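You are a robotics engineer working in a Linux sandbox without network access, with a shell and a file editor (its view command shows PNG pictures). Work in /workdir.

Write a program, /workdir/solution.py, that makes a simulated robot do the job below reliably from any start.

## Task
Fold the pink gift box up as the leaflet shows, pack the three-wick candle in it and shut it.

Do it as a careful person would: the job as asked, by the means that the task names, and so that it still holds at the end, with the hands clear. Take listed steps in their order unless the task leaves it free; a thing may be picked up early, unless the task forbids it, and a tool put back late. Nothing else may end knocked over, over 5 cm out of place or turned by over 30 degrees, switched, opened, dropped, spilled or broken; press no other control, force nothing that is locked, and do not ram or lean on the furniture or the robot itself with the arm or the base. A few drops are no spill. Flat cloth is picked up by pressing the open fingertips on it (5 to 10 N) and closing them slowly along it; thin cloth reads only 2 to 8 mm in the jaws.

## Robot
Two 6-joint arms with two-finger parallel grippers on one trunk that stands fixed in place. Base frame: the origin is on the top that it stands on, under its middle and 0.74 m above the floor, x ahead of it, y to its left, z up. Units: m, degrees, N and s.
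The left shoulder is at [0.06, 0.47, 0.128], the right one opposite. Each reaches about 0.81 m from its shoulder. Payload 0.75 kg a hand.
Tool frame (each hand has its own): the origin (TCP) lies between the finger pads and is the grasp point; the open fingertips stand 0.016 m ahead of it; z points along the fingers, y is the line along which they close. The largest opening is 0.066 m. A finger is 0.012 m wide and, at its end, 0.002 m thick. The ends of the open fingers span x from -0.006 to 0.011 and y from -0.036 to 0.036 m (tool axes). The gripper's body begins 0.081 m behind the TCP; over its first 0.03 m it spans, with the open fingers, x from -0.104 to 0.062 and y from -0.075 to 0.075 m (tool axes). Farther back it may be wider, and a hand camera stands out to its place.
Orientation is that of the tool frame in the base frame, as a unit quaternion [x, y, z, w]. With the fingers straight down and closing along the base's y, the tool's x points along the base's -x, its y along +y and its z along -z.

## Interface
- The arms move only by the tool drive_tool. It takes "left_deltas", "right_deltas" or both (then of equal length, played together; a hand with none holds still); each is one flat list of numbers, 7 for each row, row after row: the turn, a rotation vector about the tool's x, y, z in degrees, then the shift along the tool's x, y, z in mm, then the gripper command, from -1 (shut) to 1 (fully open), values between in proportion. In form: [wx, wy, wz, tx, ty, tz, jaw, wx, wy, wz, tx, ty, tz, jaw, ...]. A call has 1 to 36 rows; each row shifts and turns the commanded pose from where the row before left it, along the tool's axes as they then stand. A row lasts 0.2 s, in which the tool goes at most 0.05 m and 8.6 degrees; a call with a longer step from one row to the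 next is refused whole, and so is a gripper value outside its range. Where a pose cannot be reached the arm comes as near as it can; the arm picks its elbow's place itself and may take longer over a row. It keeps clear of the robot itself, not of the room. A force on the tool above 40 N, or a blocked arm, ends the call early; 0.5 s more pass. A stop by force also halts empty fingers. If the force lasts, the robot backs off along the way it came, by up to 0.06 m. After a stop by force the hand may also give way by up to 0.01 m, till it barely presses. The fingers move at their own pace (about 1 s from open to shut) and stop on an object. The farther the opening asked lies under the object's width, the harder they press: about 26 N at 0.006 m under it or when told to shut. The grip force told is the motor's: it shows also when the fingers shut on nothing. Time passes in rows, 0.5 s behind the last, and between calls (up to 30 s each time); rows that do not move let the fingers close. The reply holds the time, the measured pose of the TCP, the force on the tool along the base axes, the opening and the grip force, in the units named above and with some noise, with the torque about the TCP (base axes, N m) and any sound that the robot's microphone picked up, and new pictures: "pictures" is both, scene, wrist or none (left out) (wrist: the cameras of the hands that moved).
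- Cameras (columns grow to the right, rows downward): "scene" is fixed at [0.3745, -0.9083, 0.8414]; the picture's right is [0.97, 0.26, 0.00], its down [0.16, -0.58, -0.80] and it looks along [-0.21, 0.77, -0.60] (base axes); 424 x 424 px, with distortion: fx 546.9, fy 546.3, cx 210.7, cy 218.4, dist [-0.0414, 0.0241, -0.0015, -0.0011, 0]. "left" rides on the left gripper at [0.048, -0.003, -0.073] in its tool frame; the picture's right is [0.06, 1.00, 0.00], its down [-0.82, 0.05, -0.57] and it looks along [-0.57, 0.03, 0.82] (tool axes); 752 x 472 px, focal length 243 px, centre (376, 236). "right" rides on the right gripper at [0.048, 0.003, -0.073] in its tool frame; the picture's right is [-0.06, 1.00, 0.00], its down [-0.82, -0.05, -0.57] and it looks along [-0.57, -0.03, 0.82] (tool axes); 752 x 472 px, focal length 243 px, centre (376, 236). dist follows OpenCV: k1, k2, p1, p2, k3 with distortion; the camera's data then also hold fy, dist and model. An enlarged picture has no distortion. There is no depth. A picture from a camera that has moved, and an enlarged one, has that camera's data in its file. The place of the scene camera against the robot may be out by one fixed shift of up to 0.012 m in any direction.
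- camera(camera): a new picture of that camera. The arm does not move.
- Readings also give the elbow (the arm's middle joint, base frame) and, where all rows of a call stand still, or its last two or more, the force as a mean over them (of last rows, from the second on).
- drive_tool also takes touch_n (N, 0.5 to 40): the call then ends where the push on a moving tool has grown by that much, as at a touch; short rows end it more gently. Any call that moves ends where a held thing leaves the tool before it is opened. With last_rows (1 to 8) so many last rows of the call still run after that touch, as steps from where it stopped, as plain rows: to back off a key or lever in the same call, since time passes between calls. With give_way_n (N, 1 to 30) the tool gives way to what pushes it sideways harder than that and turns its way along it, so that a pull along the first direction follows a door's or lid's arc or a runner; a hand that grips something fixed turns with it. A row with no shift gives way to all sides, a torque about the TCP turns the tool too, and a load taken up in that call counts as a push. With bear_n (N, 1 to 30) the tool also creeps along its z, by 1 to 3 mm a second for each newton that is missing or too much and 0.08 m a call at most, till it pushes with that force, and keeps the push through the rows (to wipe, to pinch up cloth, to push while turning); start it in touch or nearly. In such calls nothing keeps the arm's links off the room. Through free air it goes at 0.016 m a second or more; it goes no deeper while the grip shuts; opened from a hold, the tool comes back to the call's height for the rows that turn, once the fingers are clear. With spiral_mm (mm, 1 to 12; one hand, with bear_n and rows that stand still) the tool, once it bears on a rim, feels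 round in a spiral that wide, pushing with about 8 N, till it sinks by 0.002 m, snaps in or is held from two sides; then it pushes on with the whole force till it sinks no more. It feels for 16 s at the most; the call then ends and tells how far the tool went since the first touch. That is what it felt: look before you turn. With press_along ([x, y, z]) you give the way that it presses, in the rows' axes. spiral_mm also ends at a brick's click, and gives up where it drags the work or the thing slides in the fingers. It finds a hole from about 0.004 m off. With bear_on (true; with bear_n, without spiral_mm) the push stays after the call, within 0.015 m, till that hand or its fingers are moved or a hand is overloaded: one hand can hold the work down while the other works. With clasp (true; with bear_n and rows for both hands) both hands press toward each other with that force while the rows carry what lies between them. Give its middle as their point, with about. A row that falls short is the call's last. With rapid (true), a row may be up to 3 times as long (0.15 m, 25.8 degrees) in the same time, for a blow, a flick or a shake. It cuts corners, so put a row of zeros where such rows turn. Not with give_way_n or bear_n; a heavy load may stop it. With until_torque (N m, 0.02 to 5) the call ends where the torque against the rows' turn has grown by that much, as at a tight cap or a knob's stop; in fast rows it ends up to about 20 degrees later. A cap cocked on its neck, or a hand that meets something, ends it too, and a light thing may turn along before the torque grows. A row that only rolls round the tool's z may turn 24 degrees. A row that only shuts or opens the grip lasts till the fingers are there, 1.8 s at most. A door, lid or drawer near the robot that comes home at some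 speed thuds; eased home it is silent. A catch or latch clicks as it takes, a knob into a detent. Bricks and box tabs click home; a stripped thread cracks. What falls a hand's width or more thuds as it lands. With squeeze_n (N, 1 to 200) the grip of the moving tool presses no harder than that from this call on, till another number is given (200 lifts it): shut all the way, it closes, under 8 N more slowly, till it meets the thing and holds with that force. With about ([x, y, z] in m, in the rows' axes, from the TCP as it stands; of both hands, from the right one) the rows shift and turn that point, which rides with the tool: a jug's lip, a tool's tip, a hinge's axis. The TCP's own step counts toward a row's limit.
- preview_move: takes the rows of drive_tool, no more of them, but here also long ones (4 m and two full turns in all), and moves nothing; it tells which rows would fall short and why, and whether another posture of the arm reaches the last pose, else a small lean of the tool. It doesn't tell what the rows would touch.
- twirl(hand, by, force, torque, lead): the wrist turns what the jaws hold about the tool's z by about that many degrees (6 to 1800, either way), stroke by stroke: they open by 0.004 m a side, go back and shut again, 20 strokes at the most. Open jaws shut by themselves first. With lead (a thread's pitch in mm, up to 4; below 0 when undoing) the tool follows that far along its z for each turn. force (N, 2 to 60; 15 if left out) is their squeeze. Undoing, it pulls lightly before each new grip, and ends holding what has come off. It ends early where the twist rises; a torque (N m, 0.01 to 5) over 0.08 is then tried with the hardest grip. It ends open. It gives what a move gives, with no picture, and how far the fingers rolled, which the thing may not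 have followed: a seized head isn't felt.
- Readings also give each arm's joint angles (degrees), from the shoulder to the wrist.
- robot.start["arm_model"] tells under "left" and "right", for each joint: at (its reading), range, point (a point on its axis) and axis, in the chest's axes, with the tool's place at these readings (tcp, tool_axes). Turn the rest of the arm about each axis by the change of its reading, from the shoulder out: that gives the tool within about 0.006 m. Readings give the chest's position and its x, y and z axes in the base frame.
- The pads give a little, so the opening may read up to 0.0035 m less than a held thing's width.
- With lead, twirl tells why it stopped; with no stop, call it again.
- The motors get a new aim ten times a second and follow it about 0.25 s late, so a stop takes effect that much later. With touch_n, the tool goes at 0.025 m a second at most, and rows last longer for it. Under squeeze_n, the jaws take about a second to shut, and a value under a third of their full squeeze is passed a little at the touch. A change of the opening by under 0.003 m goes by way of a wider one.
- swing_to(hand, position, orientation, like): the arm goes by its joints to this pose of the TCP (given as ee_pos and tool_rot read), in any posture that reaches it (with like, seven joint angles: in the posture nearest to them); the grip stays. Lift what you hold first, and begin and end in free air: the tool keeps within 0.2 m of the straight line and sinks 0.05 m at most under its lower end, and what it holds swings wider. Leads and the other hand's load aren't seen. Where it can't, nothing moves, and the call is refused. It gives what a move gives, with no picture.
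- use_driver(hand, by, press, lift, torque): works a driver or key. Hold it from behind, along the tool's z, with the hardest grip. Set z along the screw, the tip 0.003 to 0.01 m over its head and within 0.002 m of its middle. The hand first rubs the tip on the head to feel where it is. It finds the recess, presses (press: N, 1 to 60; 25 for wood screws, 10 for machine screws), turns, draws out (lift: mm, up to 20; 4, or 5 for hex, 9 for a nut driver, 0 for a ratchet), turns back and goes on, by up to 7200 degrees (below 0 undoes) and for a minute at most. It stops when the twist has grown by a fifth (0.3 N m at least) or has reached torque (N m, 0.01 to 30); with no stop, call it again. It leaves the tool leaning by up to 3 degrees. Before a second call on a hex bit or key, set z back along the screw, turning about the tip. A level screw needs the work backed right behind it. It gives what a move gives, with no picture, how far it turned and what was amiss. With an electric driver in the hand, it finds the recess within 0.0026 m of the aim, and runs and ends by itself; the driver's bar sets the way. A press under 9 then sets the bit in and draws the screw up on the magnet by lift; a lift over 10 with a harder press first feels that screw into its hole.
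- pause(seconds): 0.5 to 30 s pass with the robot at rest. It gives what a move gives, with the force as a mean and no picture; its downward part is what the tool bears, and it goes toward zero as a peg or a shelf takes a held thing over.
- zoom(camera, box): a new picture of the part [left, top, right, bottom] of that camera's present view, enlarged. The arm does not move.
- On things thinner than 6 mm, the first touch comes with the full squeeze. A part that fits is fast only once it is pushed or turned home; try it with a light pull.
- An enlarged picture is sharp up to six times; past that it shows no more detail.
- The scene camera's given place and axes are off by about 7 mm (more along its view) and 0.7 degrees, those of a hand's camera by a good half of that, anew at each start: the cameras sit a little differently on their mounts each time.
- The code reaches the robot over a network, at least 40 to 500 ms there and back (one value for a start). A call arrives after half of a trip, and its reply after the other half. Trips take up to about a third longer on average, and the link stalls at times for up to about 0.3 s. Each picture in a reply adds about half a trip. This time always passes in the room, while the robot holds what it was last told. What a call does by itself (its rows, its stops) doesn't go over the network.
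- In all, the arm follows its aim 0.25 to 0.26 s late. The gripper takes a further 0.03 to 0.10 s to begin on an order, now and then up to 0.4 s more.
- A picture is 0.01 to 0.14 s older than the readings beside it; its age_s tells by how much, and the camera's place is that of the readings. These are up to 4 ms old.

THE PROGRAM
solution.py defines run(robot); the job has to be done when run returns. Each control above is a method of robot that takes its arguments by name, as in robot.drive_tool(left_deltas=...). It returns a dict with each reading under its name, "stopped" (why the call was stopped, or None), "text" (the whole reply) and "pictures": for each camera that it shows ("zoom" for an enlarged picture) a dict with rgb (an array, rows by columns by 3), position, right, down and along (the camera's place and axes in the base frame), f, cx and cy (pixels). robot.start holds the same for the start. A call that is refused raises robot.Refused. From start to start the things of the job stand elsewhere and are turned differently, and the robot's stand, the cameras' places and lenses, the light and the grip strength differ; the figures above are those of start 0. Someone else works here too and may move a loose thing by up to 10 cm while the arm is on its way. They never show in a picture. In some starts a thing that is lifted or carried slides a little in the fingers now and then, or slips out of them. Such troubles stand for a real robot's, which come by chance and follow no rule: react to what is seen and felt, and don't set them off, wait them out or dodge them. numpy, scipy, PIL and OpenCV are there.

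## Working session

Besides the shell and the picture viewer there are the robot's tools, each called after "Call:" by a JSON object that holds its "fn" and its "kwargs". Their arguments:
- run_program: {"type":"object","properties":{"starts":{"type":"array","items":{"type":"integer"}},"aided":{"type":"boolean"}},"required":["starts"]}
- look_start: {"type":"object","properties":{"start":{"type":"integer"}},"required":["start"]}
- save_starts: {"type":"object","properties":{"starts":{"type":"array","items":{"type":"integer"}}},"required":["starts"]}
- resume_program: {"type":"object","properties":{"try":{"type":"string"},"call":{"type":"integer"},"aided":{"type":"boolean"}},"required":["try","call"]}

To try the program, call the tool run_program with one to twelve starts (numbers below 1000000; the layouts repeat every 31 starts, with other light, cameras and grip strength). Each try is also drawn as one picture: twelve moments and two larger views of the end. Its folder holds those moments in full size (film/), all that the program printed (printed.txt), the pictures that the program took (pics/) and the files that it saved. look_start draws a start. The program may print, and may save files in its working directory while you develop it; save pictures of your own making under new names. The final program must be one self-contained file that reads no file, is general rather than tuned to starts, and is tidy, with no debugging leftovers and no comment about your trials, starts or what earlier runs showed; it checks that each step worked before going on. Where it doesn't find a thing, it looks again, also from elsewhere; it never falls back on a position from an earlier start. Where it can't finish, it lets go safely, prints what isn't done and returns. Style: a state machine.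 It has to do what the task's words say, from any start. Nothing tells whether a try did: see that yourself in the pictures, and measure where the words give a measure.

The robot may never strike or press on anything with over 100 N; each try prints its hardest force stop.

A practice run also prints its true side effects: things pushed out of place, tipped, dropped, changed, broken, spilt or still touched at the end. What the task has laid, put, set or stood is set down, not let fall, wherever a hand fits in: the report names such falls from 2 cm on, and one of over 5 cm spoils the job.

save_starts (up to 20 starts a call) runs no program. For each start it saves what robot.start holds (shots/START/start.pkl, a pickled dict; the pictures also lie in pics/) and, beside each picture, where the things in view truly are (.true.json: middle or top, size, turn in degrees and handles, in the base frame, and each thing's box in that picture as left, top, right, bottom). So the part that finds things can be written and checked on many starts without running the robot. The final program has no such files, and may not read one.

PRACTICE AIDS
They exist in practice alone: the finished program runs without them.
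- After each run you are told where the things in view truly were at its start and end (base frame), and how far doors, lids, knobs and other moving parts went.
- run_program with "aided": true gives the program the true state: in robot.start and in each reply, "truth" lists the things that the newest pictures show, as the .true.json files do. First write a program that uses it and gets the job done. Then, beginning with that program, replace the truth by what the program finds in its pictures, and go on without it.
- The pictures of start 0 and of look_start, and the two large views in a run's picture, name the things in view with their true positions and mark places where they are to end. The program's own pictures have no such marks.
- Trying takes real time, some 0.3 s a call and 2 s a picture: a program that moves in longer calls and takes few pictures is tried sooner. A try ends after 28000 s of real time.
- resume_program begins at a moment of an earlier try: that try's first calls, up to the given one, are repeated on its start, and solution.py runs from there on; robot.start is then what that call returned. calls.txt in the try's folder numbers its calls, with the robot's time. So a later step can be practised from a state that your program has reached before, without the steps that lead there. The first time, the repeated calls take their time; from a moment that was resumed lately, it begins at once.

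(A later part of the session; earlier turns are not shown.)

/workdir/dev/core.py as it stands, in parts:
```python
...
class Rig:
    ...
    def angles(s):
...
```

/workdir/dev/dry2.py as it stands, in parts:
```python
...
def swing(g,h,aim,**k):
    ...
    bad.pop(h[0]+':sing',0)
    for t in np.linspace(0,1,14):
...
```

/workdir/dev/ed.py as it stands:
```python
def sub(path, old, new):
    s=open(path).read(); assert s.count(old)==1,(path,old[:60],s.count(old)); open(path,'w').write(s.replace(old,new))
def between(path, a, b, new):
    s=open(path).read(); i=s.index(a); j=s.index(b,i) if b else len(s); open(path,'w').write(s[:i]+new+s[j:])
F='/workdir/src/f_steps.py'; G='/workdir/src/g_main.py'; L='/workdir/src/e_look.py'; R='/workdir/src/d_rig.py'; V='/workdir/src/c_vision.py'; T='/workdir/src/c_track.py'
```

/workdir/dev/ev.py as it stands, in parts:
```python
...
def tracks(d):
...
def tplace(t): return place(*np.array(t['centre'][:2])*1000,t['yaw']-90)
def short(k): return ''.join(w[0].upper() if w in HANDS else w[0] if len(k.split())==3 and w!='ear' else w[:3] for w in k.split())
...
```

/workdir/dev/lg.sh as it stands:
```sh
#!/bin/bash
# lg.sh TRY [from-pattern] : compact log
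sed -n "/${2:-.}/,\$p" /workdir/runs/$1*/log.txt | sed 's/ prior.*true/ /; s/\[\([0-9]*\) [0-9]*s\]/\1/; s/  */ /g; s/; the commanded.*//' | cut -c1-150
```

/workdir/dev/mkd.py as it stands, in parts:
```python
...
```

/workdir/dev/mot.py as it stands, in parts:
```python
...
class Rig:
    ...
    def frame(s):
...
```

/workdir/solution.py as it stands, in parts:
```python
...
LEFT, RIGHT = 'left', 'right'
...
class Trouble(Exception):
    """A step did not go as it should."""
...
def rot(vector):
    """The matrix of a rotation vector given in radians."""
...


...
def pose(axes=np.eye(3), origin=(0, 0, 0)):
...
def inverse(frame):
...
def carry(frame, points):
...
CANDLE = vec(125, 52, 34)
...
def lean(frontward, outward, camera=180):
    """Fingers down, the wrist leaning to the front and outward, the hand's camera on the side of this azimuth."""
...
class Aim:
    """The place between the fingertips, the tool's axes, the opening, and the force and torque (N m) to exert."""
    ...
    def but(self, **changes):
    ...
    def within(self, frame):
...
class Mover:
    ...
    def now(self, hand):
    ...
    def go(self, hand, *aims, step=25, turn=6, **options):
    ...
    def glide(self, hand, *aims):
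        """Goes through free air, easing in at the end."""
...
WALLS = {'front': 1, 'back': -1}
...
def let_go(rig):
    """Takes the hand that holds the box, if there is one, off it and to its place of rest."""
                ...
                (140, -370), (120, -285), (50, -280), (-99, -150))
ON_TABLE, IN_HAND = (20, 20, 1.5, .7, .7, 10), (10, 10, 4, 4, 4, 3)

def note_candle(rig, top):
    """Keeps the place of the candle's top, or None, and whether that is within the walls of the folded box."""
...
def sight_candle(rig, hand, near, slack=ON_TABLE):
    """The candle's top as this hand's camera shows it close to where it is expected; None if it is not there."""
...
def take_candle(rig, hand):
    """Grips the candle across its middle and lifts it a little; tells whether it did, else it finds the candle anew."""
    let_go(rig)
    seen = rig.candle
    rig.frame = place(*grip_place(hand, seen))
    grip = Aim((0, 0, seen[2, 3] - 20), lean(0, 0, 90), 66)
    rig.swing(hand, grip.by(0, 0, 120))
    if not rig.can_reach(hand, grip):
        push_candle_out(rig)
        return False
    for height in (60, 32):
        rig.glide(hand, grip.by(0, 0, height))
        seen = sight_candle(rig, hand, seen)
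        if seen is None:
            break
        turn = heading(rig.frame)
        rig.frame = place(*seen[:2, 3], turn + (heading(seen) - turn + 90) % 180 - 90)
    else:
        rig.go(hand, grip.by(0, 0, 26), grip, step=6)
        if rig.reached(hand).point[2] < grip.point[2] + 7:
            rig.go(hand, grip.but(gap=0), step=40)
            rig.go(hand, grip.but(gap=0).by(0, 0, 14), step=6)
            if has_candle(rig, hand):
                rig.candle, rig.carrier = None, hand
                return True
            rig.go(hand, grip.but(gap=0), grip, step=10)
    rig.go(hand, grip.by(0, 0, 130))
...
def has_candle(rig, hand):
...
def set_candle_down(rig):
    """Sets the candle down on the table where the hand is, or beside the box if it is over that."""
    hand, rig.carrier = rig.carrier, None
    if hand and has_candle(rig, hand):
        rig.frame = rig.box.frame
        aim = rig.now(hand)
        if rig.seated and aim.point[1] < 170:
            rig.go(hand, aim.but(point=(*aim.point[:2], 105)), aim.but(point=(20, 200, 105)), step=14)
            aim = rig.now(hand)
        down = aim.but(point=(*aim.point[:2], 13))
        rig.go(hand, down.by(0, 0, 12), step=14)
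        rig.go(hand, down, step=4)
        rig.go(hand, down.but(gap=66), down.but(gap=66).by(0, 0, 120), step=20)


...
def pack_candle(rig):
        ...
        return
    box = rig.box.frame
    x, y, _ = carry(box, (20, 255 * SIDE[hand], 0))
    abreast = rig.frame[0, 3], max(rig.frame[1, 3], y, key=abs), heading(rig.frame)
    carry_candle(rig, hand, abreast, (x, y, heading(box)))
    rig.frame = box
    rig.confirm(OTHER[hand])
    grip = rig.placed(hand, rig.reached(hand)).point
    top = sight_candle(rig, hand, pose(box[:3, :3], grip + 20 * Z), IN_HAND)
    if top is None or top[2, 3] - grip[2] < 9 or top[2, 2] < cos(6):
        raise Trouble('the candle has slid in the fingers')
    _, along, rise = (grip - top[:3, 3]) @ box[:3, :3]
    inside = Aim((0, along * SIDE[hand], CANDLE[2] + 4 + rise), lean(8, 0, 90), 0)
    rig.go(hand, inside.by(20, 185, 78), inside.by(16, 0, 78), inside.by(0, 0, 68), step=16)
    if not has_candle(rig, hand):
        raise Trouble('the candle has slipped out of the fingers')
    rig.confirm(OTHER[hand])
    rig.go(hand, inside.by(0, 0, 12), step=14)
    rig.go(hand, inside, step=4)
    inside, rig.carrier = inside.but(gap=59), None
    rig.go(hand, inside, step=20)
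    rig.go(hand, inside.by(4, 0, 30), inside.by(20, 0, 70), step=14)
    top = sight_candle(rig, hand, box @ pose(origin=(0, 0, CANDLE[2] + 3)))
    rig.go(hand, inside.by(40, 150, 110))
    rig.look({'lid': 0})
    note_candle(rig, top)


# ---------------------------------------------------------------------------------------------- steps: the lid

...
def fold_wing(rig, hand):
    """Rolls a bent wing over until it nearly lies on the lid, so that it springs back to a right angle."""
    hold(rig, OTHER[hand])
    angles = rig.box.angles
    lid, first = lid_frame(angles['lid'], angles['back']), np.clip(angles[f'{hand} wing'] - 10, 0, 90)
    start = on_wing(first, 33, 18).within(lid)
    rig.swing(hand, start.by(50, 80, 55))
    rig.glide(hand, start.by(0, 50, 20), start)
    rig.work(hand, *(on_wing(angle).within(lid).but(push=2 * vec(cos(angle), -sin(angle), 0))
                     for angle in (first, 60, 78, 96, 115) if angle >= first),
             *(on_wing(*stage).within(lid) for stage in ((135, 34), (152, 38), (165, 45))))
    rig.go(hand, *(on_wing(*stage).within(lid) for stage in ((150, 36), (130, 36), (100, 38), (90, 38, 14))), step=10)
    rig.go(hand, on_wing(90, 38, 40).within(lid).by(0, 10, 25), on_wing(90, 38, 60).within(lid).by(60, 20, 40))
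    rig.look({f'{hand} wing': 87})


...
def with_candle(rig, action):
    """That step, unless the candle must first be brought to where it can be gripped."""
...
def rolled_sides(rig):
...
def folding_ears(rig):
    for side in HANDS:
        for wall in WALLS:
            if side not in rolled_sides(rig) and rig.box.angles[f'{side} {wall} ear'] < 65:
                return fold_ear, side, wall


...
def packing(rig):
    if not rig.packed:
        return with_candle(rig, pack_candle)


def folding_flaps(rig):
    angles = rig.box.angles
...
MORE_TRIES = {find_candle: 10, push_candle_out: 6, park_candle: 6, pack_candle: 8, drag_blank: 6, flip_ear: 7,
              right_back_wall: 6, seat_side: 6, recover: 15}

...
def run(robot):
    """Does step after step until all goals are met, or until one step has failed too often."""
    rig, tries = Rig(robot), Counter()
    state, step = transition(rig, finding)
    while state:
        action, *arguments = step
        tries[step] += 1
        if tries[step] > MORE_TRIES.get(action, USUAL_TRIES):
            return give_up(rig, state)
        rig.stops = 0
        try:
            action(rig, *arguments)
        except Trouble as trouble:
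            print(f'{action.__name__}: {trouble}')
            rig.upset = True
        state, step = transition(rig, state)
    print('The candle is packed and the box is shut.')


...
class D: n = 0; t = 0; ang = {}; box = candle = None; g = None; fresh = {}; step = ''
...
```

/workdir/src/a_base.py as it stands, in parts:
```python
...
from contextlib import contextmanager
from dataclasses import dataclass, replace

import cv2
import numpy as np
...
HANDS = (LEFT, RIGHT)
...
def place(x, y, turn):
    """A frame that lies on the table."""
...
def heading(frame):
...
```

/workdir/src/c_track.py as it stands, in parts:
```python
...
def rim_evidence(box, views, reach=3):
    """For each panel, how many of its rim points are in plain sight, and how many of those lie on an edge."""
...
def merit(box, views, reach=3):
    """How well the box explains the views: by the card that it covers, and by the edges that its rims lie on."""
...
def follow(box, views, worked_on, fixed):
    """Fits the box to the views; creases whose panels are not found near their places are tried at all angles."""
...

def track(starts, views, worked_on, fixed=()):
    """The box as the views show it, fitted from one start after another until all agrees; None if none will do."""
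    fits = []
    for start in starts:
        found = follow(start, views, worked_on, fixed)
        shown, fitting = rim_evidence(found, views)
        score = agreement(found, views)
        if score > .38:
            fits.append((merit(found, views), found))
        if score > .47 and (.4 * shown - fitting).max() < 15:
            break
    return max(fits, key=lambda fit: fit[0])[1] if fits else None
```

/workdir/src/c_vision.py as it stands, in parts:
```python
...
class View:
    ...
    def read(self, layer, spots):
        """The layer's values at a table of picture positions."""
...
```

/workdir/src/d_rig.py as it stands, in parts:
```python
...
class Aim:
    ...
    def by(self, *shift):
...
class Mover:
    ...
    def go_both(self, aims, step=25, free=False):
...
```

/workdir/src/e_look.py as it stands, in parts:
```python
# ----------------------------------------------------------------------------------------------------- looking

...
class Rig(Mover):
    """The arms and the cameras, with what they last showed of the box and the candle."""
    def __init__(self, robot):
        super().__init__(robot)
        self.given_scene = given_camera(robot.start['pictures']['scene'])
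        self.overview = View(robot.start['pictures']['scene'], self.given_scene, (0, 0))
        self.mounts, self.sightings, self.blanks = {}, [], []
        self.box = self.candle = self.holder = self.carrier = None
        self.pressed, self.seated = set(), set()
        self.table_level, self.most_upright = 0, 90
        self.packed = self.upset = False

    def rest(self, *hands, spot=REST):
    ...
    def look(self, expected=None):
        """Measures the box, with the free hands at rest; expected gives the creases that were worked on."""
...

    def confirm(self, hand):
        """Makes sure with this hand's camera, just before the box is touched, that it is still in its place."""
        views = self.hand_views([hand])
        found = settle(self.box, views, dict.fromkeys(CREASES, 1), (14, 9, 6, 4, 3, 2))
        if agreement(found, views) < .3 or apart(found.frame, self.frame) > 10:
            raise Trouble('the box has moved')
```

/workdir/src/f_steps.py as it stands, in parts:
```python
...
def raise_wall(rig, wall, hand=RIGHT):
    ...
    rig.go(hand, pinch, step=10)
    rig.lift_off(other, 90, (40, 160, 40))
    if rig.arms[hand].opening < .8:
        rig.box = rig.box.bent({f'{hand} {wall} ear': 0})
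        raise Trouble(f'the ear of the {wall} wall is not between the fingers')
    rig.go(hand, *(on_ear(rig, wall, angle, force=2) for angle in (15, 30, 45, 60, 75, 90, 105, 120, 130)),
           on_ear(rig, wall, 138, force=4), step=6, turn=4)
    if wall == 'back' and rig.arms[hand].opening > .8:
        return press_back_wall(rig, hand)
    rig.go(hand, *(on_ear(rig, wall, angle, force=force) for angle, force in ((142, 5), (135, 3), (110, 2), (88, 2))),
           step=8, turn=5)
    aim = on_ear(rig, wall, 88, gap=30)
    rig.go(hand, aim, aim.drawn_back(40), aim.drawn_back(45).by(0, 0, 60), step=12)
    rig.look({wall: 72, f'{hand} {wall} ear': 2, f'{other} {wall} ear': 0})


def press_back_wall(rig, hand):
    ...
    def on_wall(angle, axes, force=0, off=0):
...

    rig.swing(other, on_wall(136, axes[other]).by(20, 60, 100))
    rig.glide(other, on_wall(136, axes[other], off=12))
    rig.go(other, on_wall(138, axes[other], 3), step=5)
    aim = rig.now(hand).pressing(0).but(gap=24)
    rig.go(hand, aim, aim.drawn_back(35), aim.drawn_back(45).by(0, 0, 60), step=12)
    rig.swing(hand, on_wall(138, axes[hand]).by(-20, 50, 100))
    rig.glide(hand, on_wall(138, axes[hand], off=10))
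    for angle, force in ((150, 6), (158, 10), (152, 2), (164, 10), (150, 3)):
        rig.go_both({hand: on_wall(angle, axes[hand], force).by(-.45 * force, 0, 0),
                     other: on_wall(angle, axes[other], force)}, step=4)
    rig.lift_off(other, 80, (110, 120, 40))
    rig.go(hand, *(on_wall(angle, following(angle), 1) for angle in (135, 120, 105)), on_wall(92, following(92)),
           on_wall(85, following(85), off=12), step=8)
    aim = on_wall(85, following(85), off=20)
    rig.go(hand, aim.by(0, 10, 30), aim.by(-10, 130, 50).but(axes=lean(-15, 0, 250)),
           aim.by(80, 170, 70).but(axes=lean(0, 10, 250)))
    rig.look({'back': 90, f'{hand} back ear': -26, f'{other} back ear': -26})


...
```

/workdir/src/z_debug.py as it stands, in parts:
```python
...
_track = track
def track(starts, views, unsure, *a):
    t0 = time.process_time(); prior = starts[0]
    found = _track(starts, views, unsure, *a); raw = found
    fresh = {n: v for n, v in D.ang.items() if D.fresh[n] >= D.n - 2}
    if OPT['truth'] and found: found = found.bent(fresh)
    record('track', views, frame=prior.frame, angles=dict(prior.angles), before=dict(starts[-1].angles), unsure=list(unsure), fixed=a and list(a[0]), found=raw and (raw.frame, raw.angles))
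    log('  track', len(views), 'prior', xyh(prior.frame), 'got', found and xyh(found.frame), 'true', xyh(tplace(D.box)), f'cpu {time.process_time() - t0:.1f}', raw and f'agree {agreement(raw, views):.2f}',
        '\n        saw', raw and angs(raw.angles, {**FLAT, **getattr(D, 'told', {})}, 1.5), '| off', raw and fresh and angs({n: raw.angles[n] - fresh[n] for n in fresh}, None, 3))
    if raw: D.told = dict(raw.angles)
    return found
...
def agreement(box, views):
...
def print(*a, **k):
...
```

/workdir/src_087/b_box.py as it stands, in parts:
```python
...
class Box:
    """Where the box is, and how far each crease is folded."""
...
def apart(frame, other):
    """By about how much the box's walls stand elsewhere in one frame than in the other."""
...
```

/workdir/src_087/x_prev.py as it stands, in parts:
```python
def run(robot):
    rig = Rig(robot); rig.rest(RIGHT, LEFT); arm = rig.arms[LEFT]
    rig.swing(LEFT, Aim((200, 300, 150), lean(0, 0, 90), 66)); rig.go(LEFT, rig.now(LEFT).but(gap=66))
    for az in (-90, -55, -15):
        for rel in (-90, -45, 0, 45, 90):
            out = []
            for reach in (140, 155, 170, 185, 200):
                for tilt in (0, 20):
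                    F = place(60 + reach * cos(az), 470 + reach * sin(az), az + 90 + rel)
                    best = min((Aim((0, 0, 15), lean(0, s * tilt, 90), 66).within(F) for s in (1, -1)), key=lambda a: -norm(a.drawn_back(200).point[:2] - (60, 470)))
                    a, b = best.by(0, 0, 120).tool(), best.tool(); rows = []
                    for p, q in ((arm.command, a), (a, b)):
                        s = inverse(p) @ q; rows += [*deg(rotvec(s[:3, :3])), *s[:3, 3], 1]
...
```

```bash
cd /workdir; for s in 93 112 122 94; do echo; dev/lg.sh 094_start$s "== raise_wall back" | grep "press_back_wall:122[4-7]" | sed 's/press_back_wall//; s/[LR]bear=-*[0-9]* //g' | cut -c1-110; done
```

```text
182 . :1224 bac=143 | l g0 e[-5,5,-1] F[-1,-7,13] | r g0 e[-2,4,1] F[-3,-3,17]
183 . :1224 bac=148 | l g0 e[-7,5,2] F[-1,-16,22] | r g0 e[-4,5,3] F[-8,-7,22]
184 . :1224 bac=138 box[228.0, -41.0, 46.0] | l g0 e[-4,4,2] F[0,15,0] | r g0 e[3,4,4] F[-5,-5,-1]
185 . :1224 bac=146 | l g0 e[-7,4,3] F[1,-9,18] | r g0 e[-2,5,2] F[1,3,21]
186 . :1224 bac=132 box[232.0, -35.0, 45.0] | l g0 e[-3,6,-3] F[-1,12,-3] | r g0 e[-4,4,-7] F[1,3,-4]
187 . :1226 bac=118 box[238.0, -29.0, 45.0] | l g0 e[0,2,-8] F[1,1,-8]
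188 . :1226 bac=117 box[240.0, -28.0, 46.0] | l g0 e[-2,-2,-1] F[1,-13,1]
189 . :1227 bac=85 box[248.0, -20.0, 52.0] | r g0 e[1,0,0] F[5,9,-4]

166 . :1224 bac=145 | l g0 e[-6,5,1] F[-2,-8,14] | r g0 e[-6,5,-3] F[-9,-12,14]
167 . :1224 bac=149 | l g0 e[-7,5,4] F[-1,-10,25] | r g0 e[-6,5,0] F[-7,-8,23]
168 . :1224 bac=142 box[214.0, -34.0, 48.0] | l g0 e[-4,2,4] F[-1,12,0] | r g0 e[-1,3,1] F[-3,-3,-2]
169 . :1224 bac=149 | l g0 e[-6,3,5] F[0,-13,27] | r g0 e[0,4,4] F[-2,2,22]
170 . :1224 bac=143 | l g0 e[-3,3,-1] F[-1,10,-2] | r g0 e[-2,4,-5] F[5,9,-2]
171 . :1226 bac=141 | l g0 e[1,0,-7] F[0,1,-8]
172 . :1226 | l g0 e[1,1,-2] F[0,-13,0]
173 . :1227 bac=87 box[222.0, -21.0, 53.0] | r g0 e[1,0,0] F[3,10,-5]

156 . :1224 bac=145 | l g0 e[-6,5,1] F[-2,-12,13] | r g0 e[-6,3,-3] F[-4,-4,12]
157 . :1224 bac=149 | l g0 e[-7,5,3] F[-1,-17,18] | r g0 e[-7,4,0] F[-8,-6,20]
158 . :1224 bac=142 box[222.0, -34.0, 47.0] | l g0 e[-4,3,3] F[-2,14,-1] | r g0 e[0,4,1] F[-1,-3,-3]
159 . :1224 bac=148 | l g0 e[-7,4,5] F[0,-14,21] | r g0 e[-2,5,3] F[0,1,21]
160 . :1224 bac=142 | l g0 e[-3,5,0] F[0,13,-1] | r g0 e[-3,4,-6] F[6,8,-2]
161 . :1226 bac=140 | l g0 e[-1,1,-6] F[0,4,-8]
162 . :1226 | l g0 e[-1,1,0] F[0,-12,0]
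163 . :1227 bac=87 box[230.0, -21.0, 52.0] | r g0 e[2,-1,1] F[4,11,-4]

148 . :1224 bac=144 | l g0 e[-6,4,1] F[-1,-7,12] | r g0 e[-5,4,-1] F[-5,-4,14]
149 . :1224 bac=149 | l g0 e[-7,4,4] F[-1,-12,22] | r g0 e[-6,5,2] F[-10,-8,21]
150 . :1224 bac=146 box[216.0, -49.0, 45.0] | l g0 e[-4,4,2] F[-1,9,1] | r g0 e[-1,4,2] F[-6,-5,-2]
151 . :1224 bac=152 | l g0 e[-7,4,6] F[0,-8,23] | r g0 e[1,5,6] F[-3,1,24]
152 . :1224 bac=149 | l g0 e[-2,5,-2] F[0,8,-1] | r g0 e[-2,5,-4] F[5,6,-2]
153 . :1226 | l g0 e[0,2,-5] F[0,0,-6]
154 . :1226 | l g0 e[-1,1,1] F[0,-10,0]
155 . :1227 bac=88 box[220.0, -41.0, 47.0] | r g0 e[1,1,-1] F[5,10,-5]
```

```bash
cd /workdir
python3 - <<'E'
exec(open('dev/ed.py').read())
sub(F,"""    for angle, force in ((150, 6), (158, 10), (152, 2), (164, 10), (150, 3)):
        rig.go_both({hand: on_wall(angle, axes[hand], force).by(-.45 * force, 0, 0),
                     other: on_wall(angle, axes[other], force)}, step=4)
""","""    for depth, force in ((4, 6), (10, 10), (3, 4.6), (13, 10), (4, 4.6)):
        rig.go_both({each: on_wall(143, axes[each], force).by(0, 0, -depth) for each in HANDS}, step=4)
""")
E
python3 dev/mkd.py from=094_start93:163 steps=1
```

```text
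094_start93 163 raise_wall back
```

Call:
{"fn": "resume_program", "kwargs": {"try": "094_start93", "call": 163, "aided": true}}

```text
start 93: the program ran to its end; ended at 449 s after 37 calls; force stops 0; side effects: none; picture: runs/095_start93/film.png
truly, at the start (base frame, m): pink gift box middle [0.174, -0.029, 0.002], turned 104.0 degrees; three-wick candle middle [0.165, 0.278, 0.017], turned 38.0 degrees; pink gift box inside top [0.17, -0.03, 0.003], turned 104.0 degrees; pink gift box left front ear middle [0.276, -0.116, 0.002], turned to -0.0 degrees (shut 90.0, open 0.0); pink gift box front wall middle [0.251, -0.01, 0.002], turned to 0.0 degrees (shut 90.0, open 0.0); pink gift box left outer wall middle [0.201, -0.141, 0.002], turned to -0.0 degrees (shut 90.0, open 0.0); pink gift box left wall top middle [0.208, -0.17, 0.002], turned to 0.0 degrees (shut 90.0, open 0.0); pink gift box left inner wall middle [0.215, -0.199, 0.002], turned to 0.0 degrees (shut 90.0, open 0.0); pink gift box right front ear middle [0.225, 0.095, 0.002], turned to -0.0 degrees (shut 90.0, open 0.0); pink gift box left back ear middle [0.122, -0.154, 0.002], turned to 0.0 degrees (shut 90.0, open 0.0); pink gift box back wall middle [0.095, -0.049, 0.002], turned to -0.0 degrees (shut 90.0, open 0.0); pink gift box right outer wall middle [0.146, 0.082, 0.002], turned to -0.0 degrees (shut 90.0, open 0.0); pink gift box right inner wall middle [0.132, 0.14, 0.002], turned to 0.0 degrees (shut 90.0, open 0.0); pink gift box right back ear middle [0.071, 0.057, 0.002], turned to 0.0 degrees (shut 90.0, open 0.0); pink gift box left lid wing middle [0.041, -0.161, 0.002], turned to 0.0 degrees (shut 90.0, open 0.0); pink gift box lid middle [0.019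, -0.067, 0.002], turned to -0.0 degrees (shut 90.0, open 0.0)
truly, at the end (base frame, m): pink gift box middle [0.237, -0.026, 0.002], turned 137.0 degrees; three-wick candle middle [0.033, 0.253, 0.017], turned -153.0 degrees; pink gift box inside top [0.234, -0.029, 0.003], turned 137.0 degrees; pink gift box left lid wing middle [0.267, -0.134, 0.108], turned to 0.9 degrees (shut 90.0, open 0.0); pink gift box tuck flap middle [0.195, -0.071, 0.182], turned to -0.0 degrees (shut 90.0, open 0.0); pink gift box left back ear middle [0.276, -0.142, 0.027], turned to -6.0 degrees (shut 90.0, open 0.0); pink gift box lid middle [0.197, -0.069, 0.107], turned to 1.1 degrees (shut 90.0, open 0.0); pink gift box right front ear middle [0.2, 0.094, 0.025], turned to -1.1 degrees (shut 90.0, open 0.0); pink gift box back wall middle [0.199, -0.066, 0.028], turned to 86.8 degrees (shut 90.0, open 0.0); pink gift box left wall top middle [0.343, -0.125, 0.002], turned to 0.6 degrees (shut 90.0, open 0.0); pink gift box left outer wall middle [0.321, -0.104, 0.002], turned to 0.0 degrees (shut 90.0, open 0.0); pink gift box left inner wall middle [0.364, -0.145, 0.002], turned to -0.0 degrees (shut 90.0, open 0.0); pink gift box left front ear middle [0.358, -0.055, 0.026], turned to 2.6 degrees (shut 90.0, open 0.0); pink gift box front wall middle [0.279, 0.02, 0.026], turned to 71.2 degrees (shut 90.0, open 0.0); pink gift box right wall top middle [0.131, 0.073, 0.002], turned to 0.4 degrees (shut 90.0, open 0.0); pink gift box right inner wall middle [0.11, 0.093, 0.002], turned to -0.0 degrees (shut 90.0, open 0.0)
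truly, parts that move: pink gift box left front ear turns from 90 (shut) to 0 (open) degrees: -0 at the start, -26 to 52 on the way, 2.6 at the end; pink gift box front wall turns from 90 (shut) to 0 (open) degrees: 0 at the start, 0 to 137.6 on the way, 71.2 at the end; pink gift box left outer wall turns from 90 (shut) to 0 (open) degrees: -0 at the start, -0.1 to 1.4 on the way, 0 at the end; pink gift box left wall top turns from 90 (shut) to 0 (open) degrees: 0 at the start, 0 to 1 on the way, 0.6 at the end; pink gift box left inner wall turns from 90 (shut) to 0 (open) degrees: 0 at the start, 0 to 0 on the way, -0 at the end; pink gift box right front ear turns from 90 (shut) to 0 (open) degrees: -0 at the start, -1.9 to 0.1 on the way, -1.1 at the end; pink gift box left back ear turns from 90 (shut) to 0 (open) degrees: 0 at the start, -31.8 to 47.6 on the way, -6 at the end; pink gift box back wall turns from 90 (shut) to 0 (open) degrees: -0 at the start, -0 to 149.4 on the way, 86.8 at the end
```

```bash
cd /workdir; dev/lg.sh 095_start93 | grep "raise_wall:119\|press_back_wall\|track\|saw" | sed 's/press_back_wall//' | cut -c1-125
```

```text
174 . raise_wall:1193 Rbear=-13 bac=112 box[220.0, -48.0, 46.0] | r g2 e[-5,3,4] F[1,-1,3]
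175 . raise_wall:1193 Rbear=-25 bac=136 | r g2 e[2,3,1] F[-8,-3,12]
177 . :1217 | l g0 e[1,-1,2] F[-3,15,0]
178 . :1218 | l g0 e[-2,3,-2] F[-1,-18,5]
179 . :1220 Rbear=-6 box[221.0, -48.0, 43.0] | r g24 e[1,2,-4] F[-2,0,-7]
181 . :1222 | r g0 e[0,1,0] F[2,2,5]
182 . :1224 Rbear=-10 bac=142 Lbear=-9 | l g0 e[-3,5,-2] F[-1,-6,12] | r g0 e[-4,4,-1] F[-5,-5,15]
183 . :1224 Rbear=-20 bac=146 Lbear=-19 | l g0 e[-4,5,0] F[1,-15,19] | r g0 e[-3,5,2] F[-8,-4,21]
184 . :1224 Rbear=-27 Lbear=-26 box[224.0, -44.0, 42.0] | l g0 e[0,9,-8] F[-1,7,5] | r g0 e[-6,5,-8] F[-7,-7,2]
185 . :1224 Rbear=-29 bac=149 Lbear=-29 | l g0 e[-2,8,-1] F[1,-8,19] | r g0 e[-4,6,0] F[-1,-3,21]
186 . :1224 Rbear=-32 bac=148 Lbear=-31 box[225.0, -41.0, 41.0] | l g0 e[0,10,-10] F[-1,5,4] | r g0 e[-7,6,-9] F[-5,-7,2]
187 . :1225 Rbear=-25 bac=145 Lbear=-25 | l g0 e[-2,1,-8] F[0,2,-7]
188 . :1225 Rbear=-22 Lbear=-22 | l g0 e[-1,-1,-2] F[1,-13,0]
189 . :1226 Rbear=-6 bac=87 Lbear=-12 box[237.0, -26.0, 47.0] | r g0 e[1,0,0] F[4,10,-3]
190 . :1229 | r g0 e[1,0,0] F[-10,-6,-3]
193 . :1231 | l g66 e[1,0,-3] F[6,-4,-2] | r g66 e[0,0,-3] F[1,3,-3]
194 track 3 [237.0, -26.0, 47.0] cpu 30.2 None 
 saw None | off None
197 . :1231 | l g66 e[0,2,-4] F[-2,0,-6] | r g66 e[-1,-1,-2] F[-6,-2,-6]
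200 track 3 [237.0, -26.0, 47.0] cpu 17.3 agree 0.73 
 saw fro=71 bac=87 tuc=2 Lbear=-11 Rfear=3 Rbear=-6 | off 
```

```bash
cd /workdir; python3 - <<'E'
exec(open('dev/ed.py').read())
sub(F,"""    for depth, force in ((4, 6), (10, 10), (3, 4.6), (13, 10), (4, 4.6)):
        rig.go_both({each: on_wall(143, axes[each], force).by(0, 0, -depth) for each in HANDS}, step=4)
""","""    for angle, force, back in ((150, 6, 3), (158, 10, 3), (152, 2, 6), (164, 10, 4), (150, 3, 5)):
        rig.go_both({hand: on_wall(angle, axes[hand], force).by(-back, 0, 0),
                     other: on_wall(angle, axes[other], force)}, step=4)
""")
E
python3 dev/mkd.py from=094_start93:163 steps=1
```

```text
094_start93 163 raise_wall back
```

Call:
{"fn": "resume_program", "kwargs": {"try": "094_start93", "call": 163, "aided": true}}

```text
start 93: the program ran to its end; ended at 412 s after 31 calls; force stops 0; side effects: none; picture: runs/096_start93/film.png
truly, at the start (base frame, m): pink gift box middle [0.174, -0.029, 0.002], turned 104.0 degrees; three-wick candle middle [0.165, 0.278, 0.017], turned 38.0 degrees; pink gift box inside top [0.17, -0.03, 0.003], turned 104.0 degrees; pink gift box left front ear middle [0.276, -0.116, 0.002], turned to -0.0 degrees (shut 90.0, open 0.0); pink gift box front wall middle [0.251, -0.01, 0.002], turned to 0.0 degrees (shut 90.0, open 0.0); pink gift box left outer wall middle [0.201, -0.141, 0.002], turned to -0.0 degrees (shut 90.0, open 0.0); pink gift box left wall top middle [0.208, -0.17, 0.002], turned to 0.0 degrees (shut 90.0, open 0.0); pink gift box left inner wall middle [0.215, -0.199, 0.002], turned to 0.0 degrees (shut 90.0, open 0.0); pink gift box right front ear middle [0.225, 0.095, 0.002], turned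 to -0.0 degrees (shut 90.0, open 0.0); pink gift box left back ear middle [0.122, -0.154, 0.002], turned to 0.0 degrees (shut 90.0, open 0.0); pink gift box back wall middle [0.095, -0.049, 0.002], turned to -0.0 degrees (shut 90.0, open 0.0); pink gift box right outer wall middle [0.146, 0.082, 0.002], turned to -0.0 degrees (shut 90.0, open 0.0); pink gift box right inner wall middle [0.132, 0.14, 0.002], turned to 0.0 degrees (shut 90.0, open 0.0); pink gift box right back ear middle [0.071, 0.057, 0.002], turned to 0.0 degrees (shut 90.0, open 0.0); pink gift box left lid wing middle [0.041, -0.161, 0.002], turned to 0.0 degrees (shut 90.0, open 0.0); pink gift box lid middle [0.019, -0.067, 0.002], turned to -0.0 degrees (shut 90.0, open 0.0)
truly, at the end (base frame, m): pink gift box middle [0.231, -0.034, 0.002], turned 138.0 degrees; three-wick candle middle [0.033, 0.253, 0.017], turned -153.0 degrees; pink gift box inside top [0.228, -0.037, 0.003], turned 138.0 degrees; pink gift box left lid wing middle [0.263, -0.142, 0.108], turned to 0.9 degrees (shut 90.0, open 0.0); pink gift box tuck flap middle [0.19, -0.079, 0.182], turned to -0.0 degrees (shut 90.0, open 0.0); pink gift box left back ear middle [0.271, -0.151, 0.026], turned to -10.6 degrees (shut 90.0, open 0.0); pink gift box lid middle [0.192, -0.077, 0.107], turned to 0.6 degrees (shut 90.0, open 0.0); pink gift box right front ear middle [0.193, 0.085, 0.025], turned to -1.1 degrees (shut 90.0, open 0.0); pink gift box back wall middle [0.194, -0.075, 0.028], turned to 87.4 degrees (shut 90.0, open 0.0); pink gift box left wall top middle [0.338, -0.132, 0.002], turned to 0.5 degrees (shut 90.0, open 0.0); pink gift box left outer wall middle [0.316, -0.111, 0.002], turned to 0.4 degrees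 (shut 90.0, open 0.0); pink gift box left inner wall middle [0.36, -0.151, 0.002], turned to -0.1 degrees (shut 90.0, open 0.0); pink gift box left front ear middle [0.352, -0.062, 0.026], turned to 2.6 degrees (shut 90.0, open 0.0); pink gift box front wall middle [0.273, 0.012, 0.026], turned to 71.3 degrees (shut 90.0, open 0.0); pink gift box right lid wing middle [0.121, -0.012, 0.108], turned to 0.1 degrees (shut 90.0, open 0.0); pink gift box right wall top middle [0.124, 0.064, 0.002], turned to 0.4 degrees (shut 90.0, open 0.0)
truly, parts that move: pink gift box left front ear turns from 90 (shut) to 0 (open) degrees: -0 at the start, -0 to 2.7 on the way, 2.6 at the end; pink gift box front wall turns from 90 (shut) to 0 (open) degrees: 0 at the start, 0 to 72 on the way, 71.3 at the end; pink gift box left outer wall turns from 90 (shut) to 0 (open) degrees: -0 at the start, -0 to 0.9 on the way, 0.4 at the end; pink gift box left wall top turns from 90 (shut) to 0 (open) degrees: 0 at the start, 0 to 0.8 on the way, 0.5 at the end; pink gift box left inner wall turns from 90 (shut) to 0 (open) degrees: 0 at the start, -0.1 to 0 on the way, -0.1 at the end; pink gift box right front ear turns from 90 (shut) to 0 (open) degrees: -0 at the start, -1.2 to -0 on the way, -1.1 at the end; pink gift box left back ear turns from 90 (shut) to 0 (open) degrees: 0 at the start, -31.6 to 48 on the way, -10.6 at the end; pink gift box back wall turns from 90 (shut) to 0 (open) degrees: -0 at the start, -0 to 150.4 on the way, 87.4 at the end
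```

```bash
cd /workdir; dev/lg.sh 096_start93 | grep "press_back_wall:122[4-9]\|track\|saw" | sed 's/press_back_wall//' | cut -c1-125
```

```text
182 . :1224 Rbear=-12 bac=143 Lbear=-11 | l g0 e[-7,5,-2] F[-2,-6,11] | r g0 e[-3,5,-1] F[-3,-4,16]
183 . :1224 Rbear=-22 bac=148 Lbear=-21 | l g0 e[-9,5,1] F[0,-20,20] | r g0 e[-5,5,2] F[-9,-10,20]
184 . :1224 Rbear=-27 bac=146 Lbear=-26 box[223.0, -46.0, 43.0] | l g0 e[-3,5,1] F[1,15,-1] | r g0 e[0,3,-1] F[5,5,1]
185 . :1224 Rbear=-31 bac=150 Lbear=-31 | l g0 e[-7,4,4] F[0,-7,18] | r g0 e[-5,4,4] F[-5,-4,22]
186 . :1224 Rbear=-29 bac=146 Lbear=-29 | l g0 e[-3,6,-1] F[0,12,-2] | r g0 e[-1,3,-4] F[6,7,1]
187 . :1226 Rbear=-25 Lbear=-25 | l g0 e[0,3,-8] F[0,-1,-7]
188 . :1226 Rbear=-22 Lbear=-23 | l g0 e[-2,-1,-1] F[0,-12,1]
189 . :1227 Rbear=-11 bac=87 Lbear=-15 box[231.0, -34.0, 48.0] | r g0 e[1,-1,0] F[5,9,-3]
194 track 3 [231.0, -34.0, 48.0] cpu 3.6 agree 0.72 
 saw fro=71 bac=88 Lbear=-14 Rfear=3 Rbear=-10 Rtop=2 | off 
```

```bash
cd /workdir; python3 - <<'E'
exec(open('dev/ed.py').read())
between(T,"def track(starts","",'''def track(starts, views, worked_on, fixed=()):
    """The box as the views show it, fitted from one start after another until all agrees; None if none will do."""
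    fits = []
    for start in chain(starts, (search_box(start, views, 48, 16) for start in starts)):
        found = follow(start, views, worked_on, fixed)
        shown, fitting = rim_evidence(found, views)
        score = agreement(found, views)
        if score > .38:
            fits.append((merit(found, views), found))
        if score > .47 and (.4 * shown - fitting).max() < 15 and apart(found.frame, start.frame) < 15:
            break
    return max(fits, key=lambda fit: fit[0])[1] if fits else None

''')
sub('src/a_base.py',"from dataclasses import dataclass, replace\n","from dataclasses import dataclass, replace\nfrom itertools import chain\n")
sub(F,"""    rig.look({'back': 90, f'{hand} back ear': -26, f'{other} back ear': -26})""","""    rig.frame = rig.frame @ place(10, 0, 0)
    rig.look({'back': 88, f'{hand} back ear': -16, f'{other} back ear': -16})""")
E
cat > dev/ev6.py <<'E'
"replays recorded tracks: TRY:i ..."
exec(open('/workdir/dev/ev.py').read())
for a in sys.argv[1:]:
    d,i=a.split(':'); r=tracks(d)[int(i)]; vs=data.views(r,View); t0=time.process_time()
    starts=[Box(r['frame'],r['angles']),Box(r['frame'],r['before'])]
    f=track(starts,vs,r['unsure'],r['fixed'] or ())
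    print(a,r['step'],f and (np.round([*f.frame[:2,3],heading(f.frame)]),' '.join(f"{short(k)}={f.angles[k]:.0f}({r['ang'][k]:.0f})" for k in r['ang'] if abs(f.angles[k]-r['ang'][k])>6),round(agreement(f,vs),2)),tplace(r['tbox'])[:2,3],f'{time.process_time()-t0:.0f}s')
E
python3 dev/ev6.py 094_start110:9 094_start93:8 088_start61:7 094_start110:10 094_start122:7 080_start18:32
```

```text
094_start110:9 raise_wall back (array([227., -22.,  50.]), '', np.float64(0.74)) [229. -20.] 43s
094_start93:8 raise_wall back (array([244., -20.,  52.]), 'Lbear=-26(-10)', np.float64(0.74)) [248. -20.] 44s
088_start61:7 raise_wall back (array([264.,  37.,  41.]), '', np.float64(0.72)) [265.  38.] 43s
094_start110:10 drag_blank (array([243.,  25.,  45.]), 'Lfear=18(-2) fro=44(56)', np.float64(0.6)) [246.  26.] 66s
094_start122:7 raise_wall back (array([223., -20.,  52.]), '', np.float64(0.75)) [230. -21.] 23s
080_start18:32 shut_lid right (array([233.,  -9.,   8.]), '', np.float64(0.53)) [234.  -9.] 26s
```

```bash
cd /workdir; grep -h -B6 -A8 "was refused" runs/094_start95/log.txt | cut -c1-220; grep -l "was refused" runs/08[078]*/log.txt
```

```text
[59 110s]      . flip_ear:1140 Rfear=17 box[163.0, -5.0, 10.0] | r g66 e[0,-1,2] F[-3,-10,-2]
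[60 112s]      . flip_ear:1141   | r g66 e[-2,0,-4] F[6,14,-1]
[62 115s]      . flip_ear:1144   | l g66 e[-1,1,-5] F[4,-5,-4] | r g66 e[0,0,-2] F[7,4,1]
[63 115s]   track 3 prior [168.0, -7.3, 9.6] got [167.8, -4.7, 10.2] true [163.0, -5.0, 10.0] cpu 2.1 agree 0.75 
        saw Rfear=17 | off 
[63 115s] == raise_wall front
[64 115s] PRINT raise_wall: swing_to was refused: it found no way there; nothing moved
[64 115s] == recover
[65 119s]      . recover:1856   | l g66 e[-1,0,-4] F[3,-5,-4] | r g66 e[-1,0,-2] F[6,4,0]
[66 119s]   track 3 prior [167.8, -4.7, 10.2] got [167.7, -4.6, 10.2] true [163.0, -5.0, 10.0] cpu 22.9 agree 0.74 
        saw  | off 
[66 119s] == raise_wall front
[69 152s]      . raise_wall:1183   | l g0 e[-3,1,-1] F[1,-2,5]
[70 154s]      . raise_wall:1184   | l g0 e[-3,0,1] F[-2,-2,14]
[71 155s]      . raise_wall:1185   | r g66 e[-1,1,-3] F[-6,-4,-3]
runs/087_start21/log.txt
```

```bash
cd /workdir; python3 - <<'E'
exec(open('dev/ed.py').read())
# ears
sub(G,"""    for side in HANDS:
        for wall in WALLS:
            if side not in rolled_sides(rig) and rig.box.angles[f'{side} {wall} ear'] < 65:
                return fold_ear, side, wall
""","""    angles = rig.box.angles
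    for side in HANDS:
        for wall, good in (('back', 70), ('front', 80)):
            step = fold_ear, side, wall
            if angles[f'{side} outer'] < 25 and angles[f'{side} {wall} ear'] < (good if rig.tries[step] < 2 else 65):
                return step
""")
sub(G,"""    if not rig.packed:
        return with_candle(rig, pack_candle)
""","""    if not rig.packed:
        return with_candle(rig, pack_candle)
    if not rig.set_down and rig.tries[reseat_candle,] < 3:
        return reseat_candle,
""")
sub(G,"""    rig, tries = Rig(robot), Counter()
""","""    rig = Rig(robot)
""")
sub(G,"""        tries[step] += 1
        if tries[step] > MORE""","""        rig.tries[step] += 1
        if rig.tries[step] > MORE""")
sub(G,"right_back_wall: 6, seat_side: 6,","raise_wall: 6, right_back_wall: 6, raise_side: 6, seat_side: 6,")
sub(L,"""        self.packed = self.upset = False
""","""        self.packed = self.set_down = self.upset = False
        self.tries = Counter()

    def after_stop(self, reason, gaps, free):
        harmless = super().after_stop(reason, gaps, free)
        if harmless and self.carrier in gaps:
            raise Trouble('the candle has slipped out of the fingers')
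        return harmless
""")
# candle
sub(F,"""ON_TABLE, IN_HAND =""","""GRIP_DEPTH = 23
ON_TABLE, IN_HAND =""")
sub(F,"seen[2, 3] - 20), lean","seen[2, 3] - GRIP_DEPTH), lean")
sub(F,"for height in (60, 32):","for height in (63, 35):")
sub(F,"rig.go(hand, grip.by(0, 0, 26), grip, step=6)","rig.go(hand, grip.by(0, 0, 29), grip, step=6)")
sub(F,"down = aim.but(point=(*aim.point[:2], 13))","down = aim.but(point=(*aim.point[:2], CANDLE[2] - GRIP_DEPTH - 1))")
sub(F,"grip + 20 * Z), IN_HAND)","grip + GRIP_DEPTH * Z), IN_HAND)")
sub(F,"top[2, 3] - grip[2] < 9 or","top[2, 3] - grip[2] < GRIP_DEPTH - 6 or")
sub(F,"inside = Aim((0, along","inside = Aim((-2, along")
sub(F,"inside.by(16, 0, 78), inside.by(0, 0, 68)","inside.by(18, 0, 78), inside.by(2, 0, 68)")
between(F,"""    inside, rig.carrier = inside.but(gap=59), None""","# ------------------------------------------------------------------------------------------"+"---- steps: the lid",'''    leave_candle(rig, hand, inside)


def leave_candle(rig, hand, aim):
    """Lets go of the candle that stands in the box, with the hand at this aim, and sees how it stands."""
    aim, rig.carrier, rig.set_down = aim.but(gap=58), None, has_candle(rig, hand)
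    rig.go(hand, aim, step=20)
    rig.go(hand, aim.by(4, 0, 33), aim.by(20, 0, 73), step=14)
    top = sight_candle(rig, hand, rig.frame @ pose(origin=(aim.point[0], 0, CANDLE[2] + 3)))
    rig.go(hand, aim.by(40, 150, 110))
    rig.look({'lid': 0})
    note_candle(rig, top)


def reseat_candle(rig):
    """Takes up a candle that has fallen into the box, and sets it down there in line with the walls."""
    let_go(rig)
    over = Aim((20, 0, 88), lean(8, 0, 90), 62)
    rig.swing(LEFT, over.by(20, 150, 40))
    rig.glide(LEFT, over)
    top = sight_candle(rig, LEFT, rig.candle)
    if top is None:
        rig.candle = None
        raise Trouble('the candle is not where it fell')
    u, v, height = carry(inverse(rig.frame), top[:3, 3])
    level = Aim((0, 0, height - 14), lean(np.clip(8 - u / 2, 0, 16), 0, 90), 0)
    grip = level.within(place(u, v, (heading(top) - heading(rig.frame) + 90) % 180 - 90)).but(gap=62)
    rig.go(LEFT, grip.by(0, 0, 22), step=14)
    rig.go(LEFT, grip, step=5)
    rig.go(LEFT, grip.but(gap=0), step=40)
    if not has_candle(rig, LEFT):
        raise Trouble('the candle is not between the fingers')
    inside = level.by(u / 2, 0, 1)
    rig.go(LEFT, grip.but(gap=0).by(0, 0, 18), inside.by(0, 0, 18), inside, step=4, turn=3)
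    leave_candle(rig, LEFT, inside)


''')
E
cat > dev/p_drop.py <<'E'
_confirm = Rig.confirm
def confirm(g, hand):
    if g.carrier and g.now(g.carrier).point[2] > 60 and not getattr(D, 'dropped', 0):
        D.dropped = 1; h = g.carrier; a = g.now(h); g.carrier = None
        g.go(h, a.by(13, 6, 0).but(axes=rot(Z * .15) @ a.axes), step=6); g.go(h, g.now(h).but(gap=62), step=40); raise Trouble('dropped on purpose')
    _confirm(g, hand)
Rig.confirm = confirm
E
sed -i 's/^    def confirm(self, hand):/    def confirm(self, hand):/' src/e_look.py; dev/mk2.sh; awk 'length>120' solution.py; sed -n 60,140p dev/dry2.py | cut -c1-200
```

```text
        f=f.f_back
    return '>'.join(o[::-1])
def report(bad,kind):
    if bad: print(f'#{fake.n} {kind} {where()}',' '.join(f'{k}={v:.0f}' for k,v in sorted(bad.items(),key=lambda x:x[1])[:4]))
def thebox(g): return Box(W_.box,g.box.angles if g.box else FLAT)
def against(g,h,T,gap,note,lim,P=None):
    B=thebox(g).panels()
    for k,p in enumerate(NAMES):
        Q=carry(inverse(T)@B[k],PTS[p])
        for k,(V,eq,S,_) in model(gap).items(): note(f'{h[0]}:{k}/{p}',dist(eq,Q)-1.5,lim)
def room(h,T,gap,note,lim,fingers):
    for k,(V,eq,S,_) in model(gap).items():
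        W=carry(T,S); note(f'{h[0]}:{k}/mast',(np.hypot(W[:,0],W[:,1])-np.where(W[:,2]<90,55,30)).min(),20)
        for hh in HANDS: note(f'{h[0]}:{k}/base',np.maximum(norm(W[:,:2]-SHOULDER[hh][:2],axis=1)-np.where(W[:,2]<12,100,np.where(W[:,2]<85,66,55)),W[:,2]-200).min(),10)
        if 'zone' in sys.argv and len(G0[0].blanks)>1 and 'candle' not in where(): ZONE.append(W[W[:,2]<46])
        if fingers or k[0]!='f': note(f'{h[0]}:{k}/table',W[:,2].min(),lim)
        if W_.held!=h and not any(n in where() for n in('take_candle','park_candle','pack_candle')): note(f'{h[0]}:{k}/candle',dist(eq,carry(inverse(T)@W_.candle,CPT)),8)
def between(T,G,note,lim):
    D=inverse(T[LEFT])@T[RIGHT]
    if norm(D[:3,3])<380:
        for a,(_,eq,_,_) in model(G[LEFT]).items():
            for b,(_,_,S,_) in model(G[RIGHT]).items(): note(f'L{a}/R{b}',dist(eq,carry(D,S)),lim)
def noter():
    bad={}
    def note(k,v,lim):
        if v<lim: bad[k]=min(v,bad.get(k,1e9))
    return bad,note
def limits(h,q,note):
    for j in range(6): note(f'{h[0]}:lim{j+1}',deg(min(q[j]-LO[j],HI[j]-q[j])),8)
    note(h[0]+':elbow',-deg(q[2]),-150); note(h[0]+':straight',deg(q[2]),40); note(h[0]+':sing',abs(deg(q[4])),12)
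def sync(g,h):
    a=g.arms[h]; a.q=a.goal; a.reading=a.command; gap=a.aim.gap
    a.opening=59 if gap==40 and 'flip_ear' in where() else max(gap,2)
    if gap<1 and 'shut_lid' in where(): a.opening=5
    tool=a.tool(a.q)
    if gap<1 and 'take_candle' in where() and W_.held is None: W_.held=h; W_.rel=inverse(tool)@W_.candle
    if W_.held==h:
        W_.candle=tool@W_.rel
        if gap<1: a.opening=50
        else: W_.held=None
def show(g):
    if str(fake.n) in sys.argv[2:]: fake.ims.append(draw({h:(a.tool(a.q),a.aim.gap) for h,a in g.arms.items()},thebox(g)))
def call(g,control,**k):
    if control=='drive_tool': fake.t+=.2*max(len(k.get(h+'_deltas',[]))/7 for h in HANDS)+.9
    else: fake.t+=2.5
    g.heard="click"
    return {'text':'','stopped':None,'pictures':{}}
Mover.call=call
_swing=Mover.swing
def swing(g,h,aim,**k):
    a=g.arms[h].q; _swing(g,h,aim,**k); b=g.arms[h].goal; fake.n+=1; bad,note=noter(); o=OTHER[h]; gap=g.arms[h].aim.gap; limits(h,b,note)
    bad.pop(h[0]+':sing',0)
    for t in np.linspace(0,1,14):
        T=forward(h,a+(b-a)*t); against(g,h,T,gap,note,14); room(h,T,gap,note,20,True); between({h:T,o:forward(o,g.arms[o].q)},{h:gap,o:g.arms[o].aim.gap},note,20)
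    sync(g,h); report(bad,'SWING'); show(g)
    if 'q' in sys.argv: print('   swing',fake.n,where(),h,deg(b).round())
Mover.swing=swing
_play=Mover.play
def play(g,ways,free=False,**kw):
    n=max(len(w) for w in ways.values()); bad,note=noter(); qa={h:a.goal for h,a in g.arms.items()}; fake.n+=1; riding=sys._getframe(1).f_code.co_name=='ride' and W_.held is None
    if riding: W_.box=g.frame
    for i in range(n):
        A={h:ways[h][min(i,len(ways[h])-1)] if h in ways else g.arms[h].aim for h in HANDS}; T={h:A[h].tool() for h in HANDS}
        for h in ways:
            q=nearest_posture(h,T[h],qa[h]); note(h[0]+':jump',-deg(abs(q-qa[h]).max()),-16); qa[h]=q; limits(h,q,note)
            room(h,T[h],A[h].gap,note,12,False)
            if W_.held==h:
                C=T[h]@W_.rel; B=thebox(g).panels(); eq=ConvexHull(bx((-26,26),(-62,62),(0,-34))).equations
                for k,p in enumerate(NAMES[1:],1):
                    if B[k][2,2]<.99: note(f'candle/{p}',dist(eq,carry(inverse(C)@B[k],PTS[p]))-1.5,8)
        between(T,{h:A[h].gap for h in HANDS},note,15)
        if (free or W_.held) and i<n-1:
            for h in ways: against(g,h,T[h],A[h].gap,note,2 if free else 12)
        if i==n-1:
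            B=thebox(g).panels()
            for h in ways:
                for k,p in enumerate(NAMES):
                    Q=carry(inverse(T[h])@B[k],PTS[p])
                    for k,(V,eq,S,_) in model(A[h].gap).items():
                        if k[0]!='f': note(f'{h[0]}:{k}/{p}',dist(eq,Q)-1.5,8)
    if 'rows' in sys.argv: print('   rows',n,where())
```

```bash
cd /workdir; python3 dev/mkd.py patch=dev/p_drop.py
```

```text
(no output)
```

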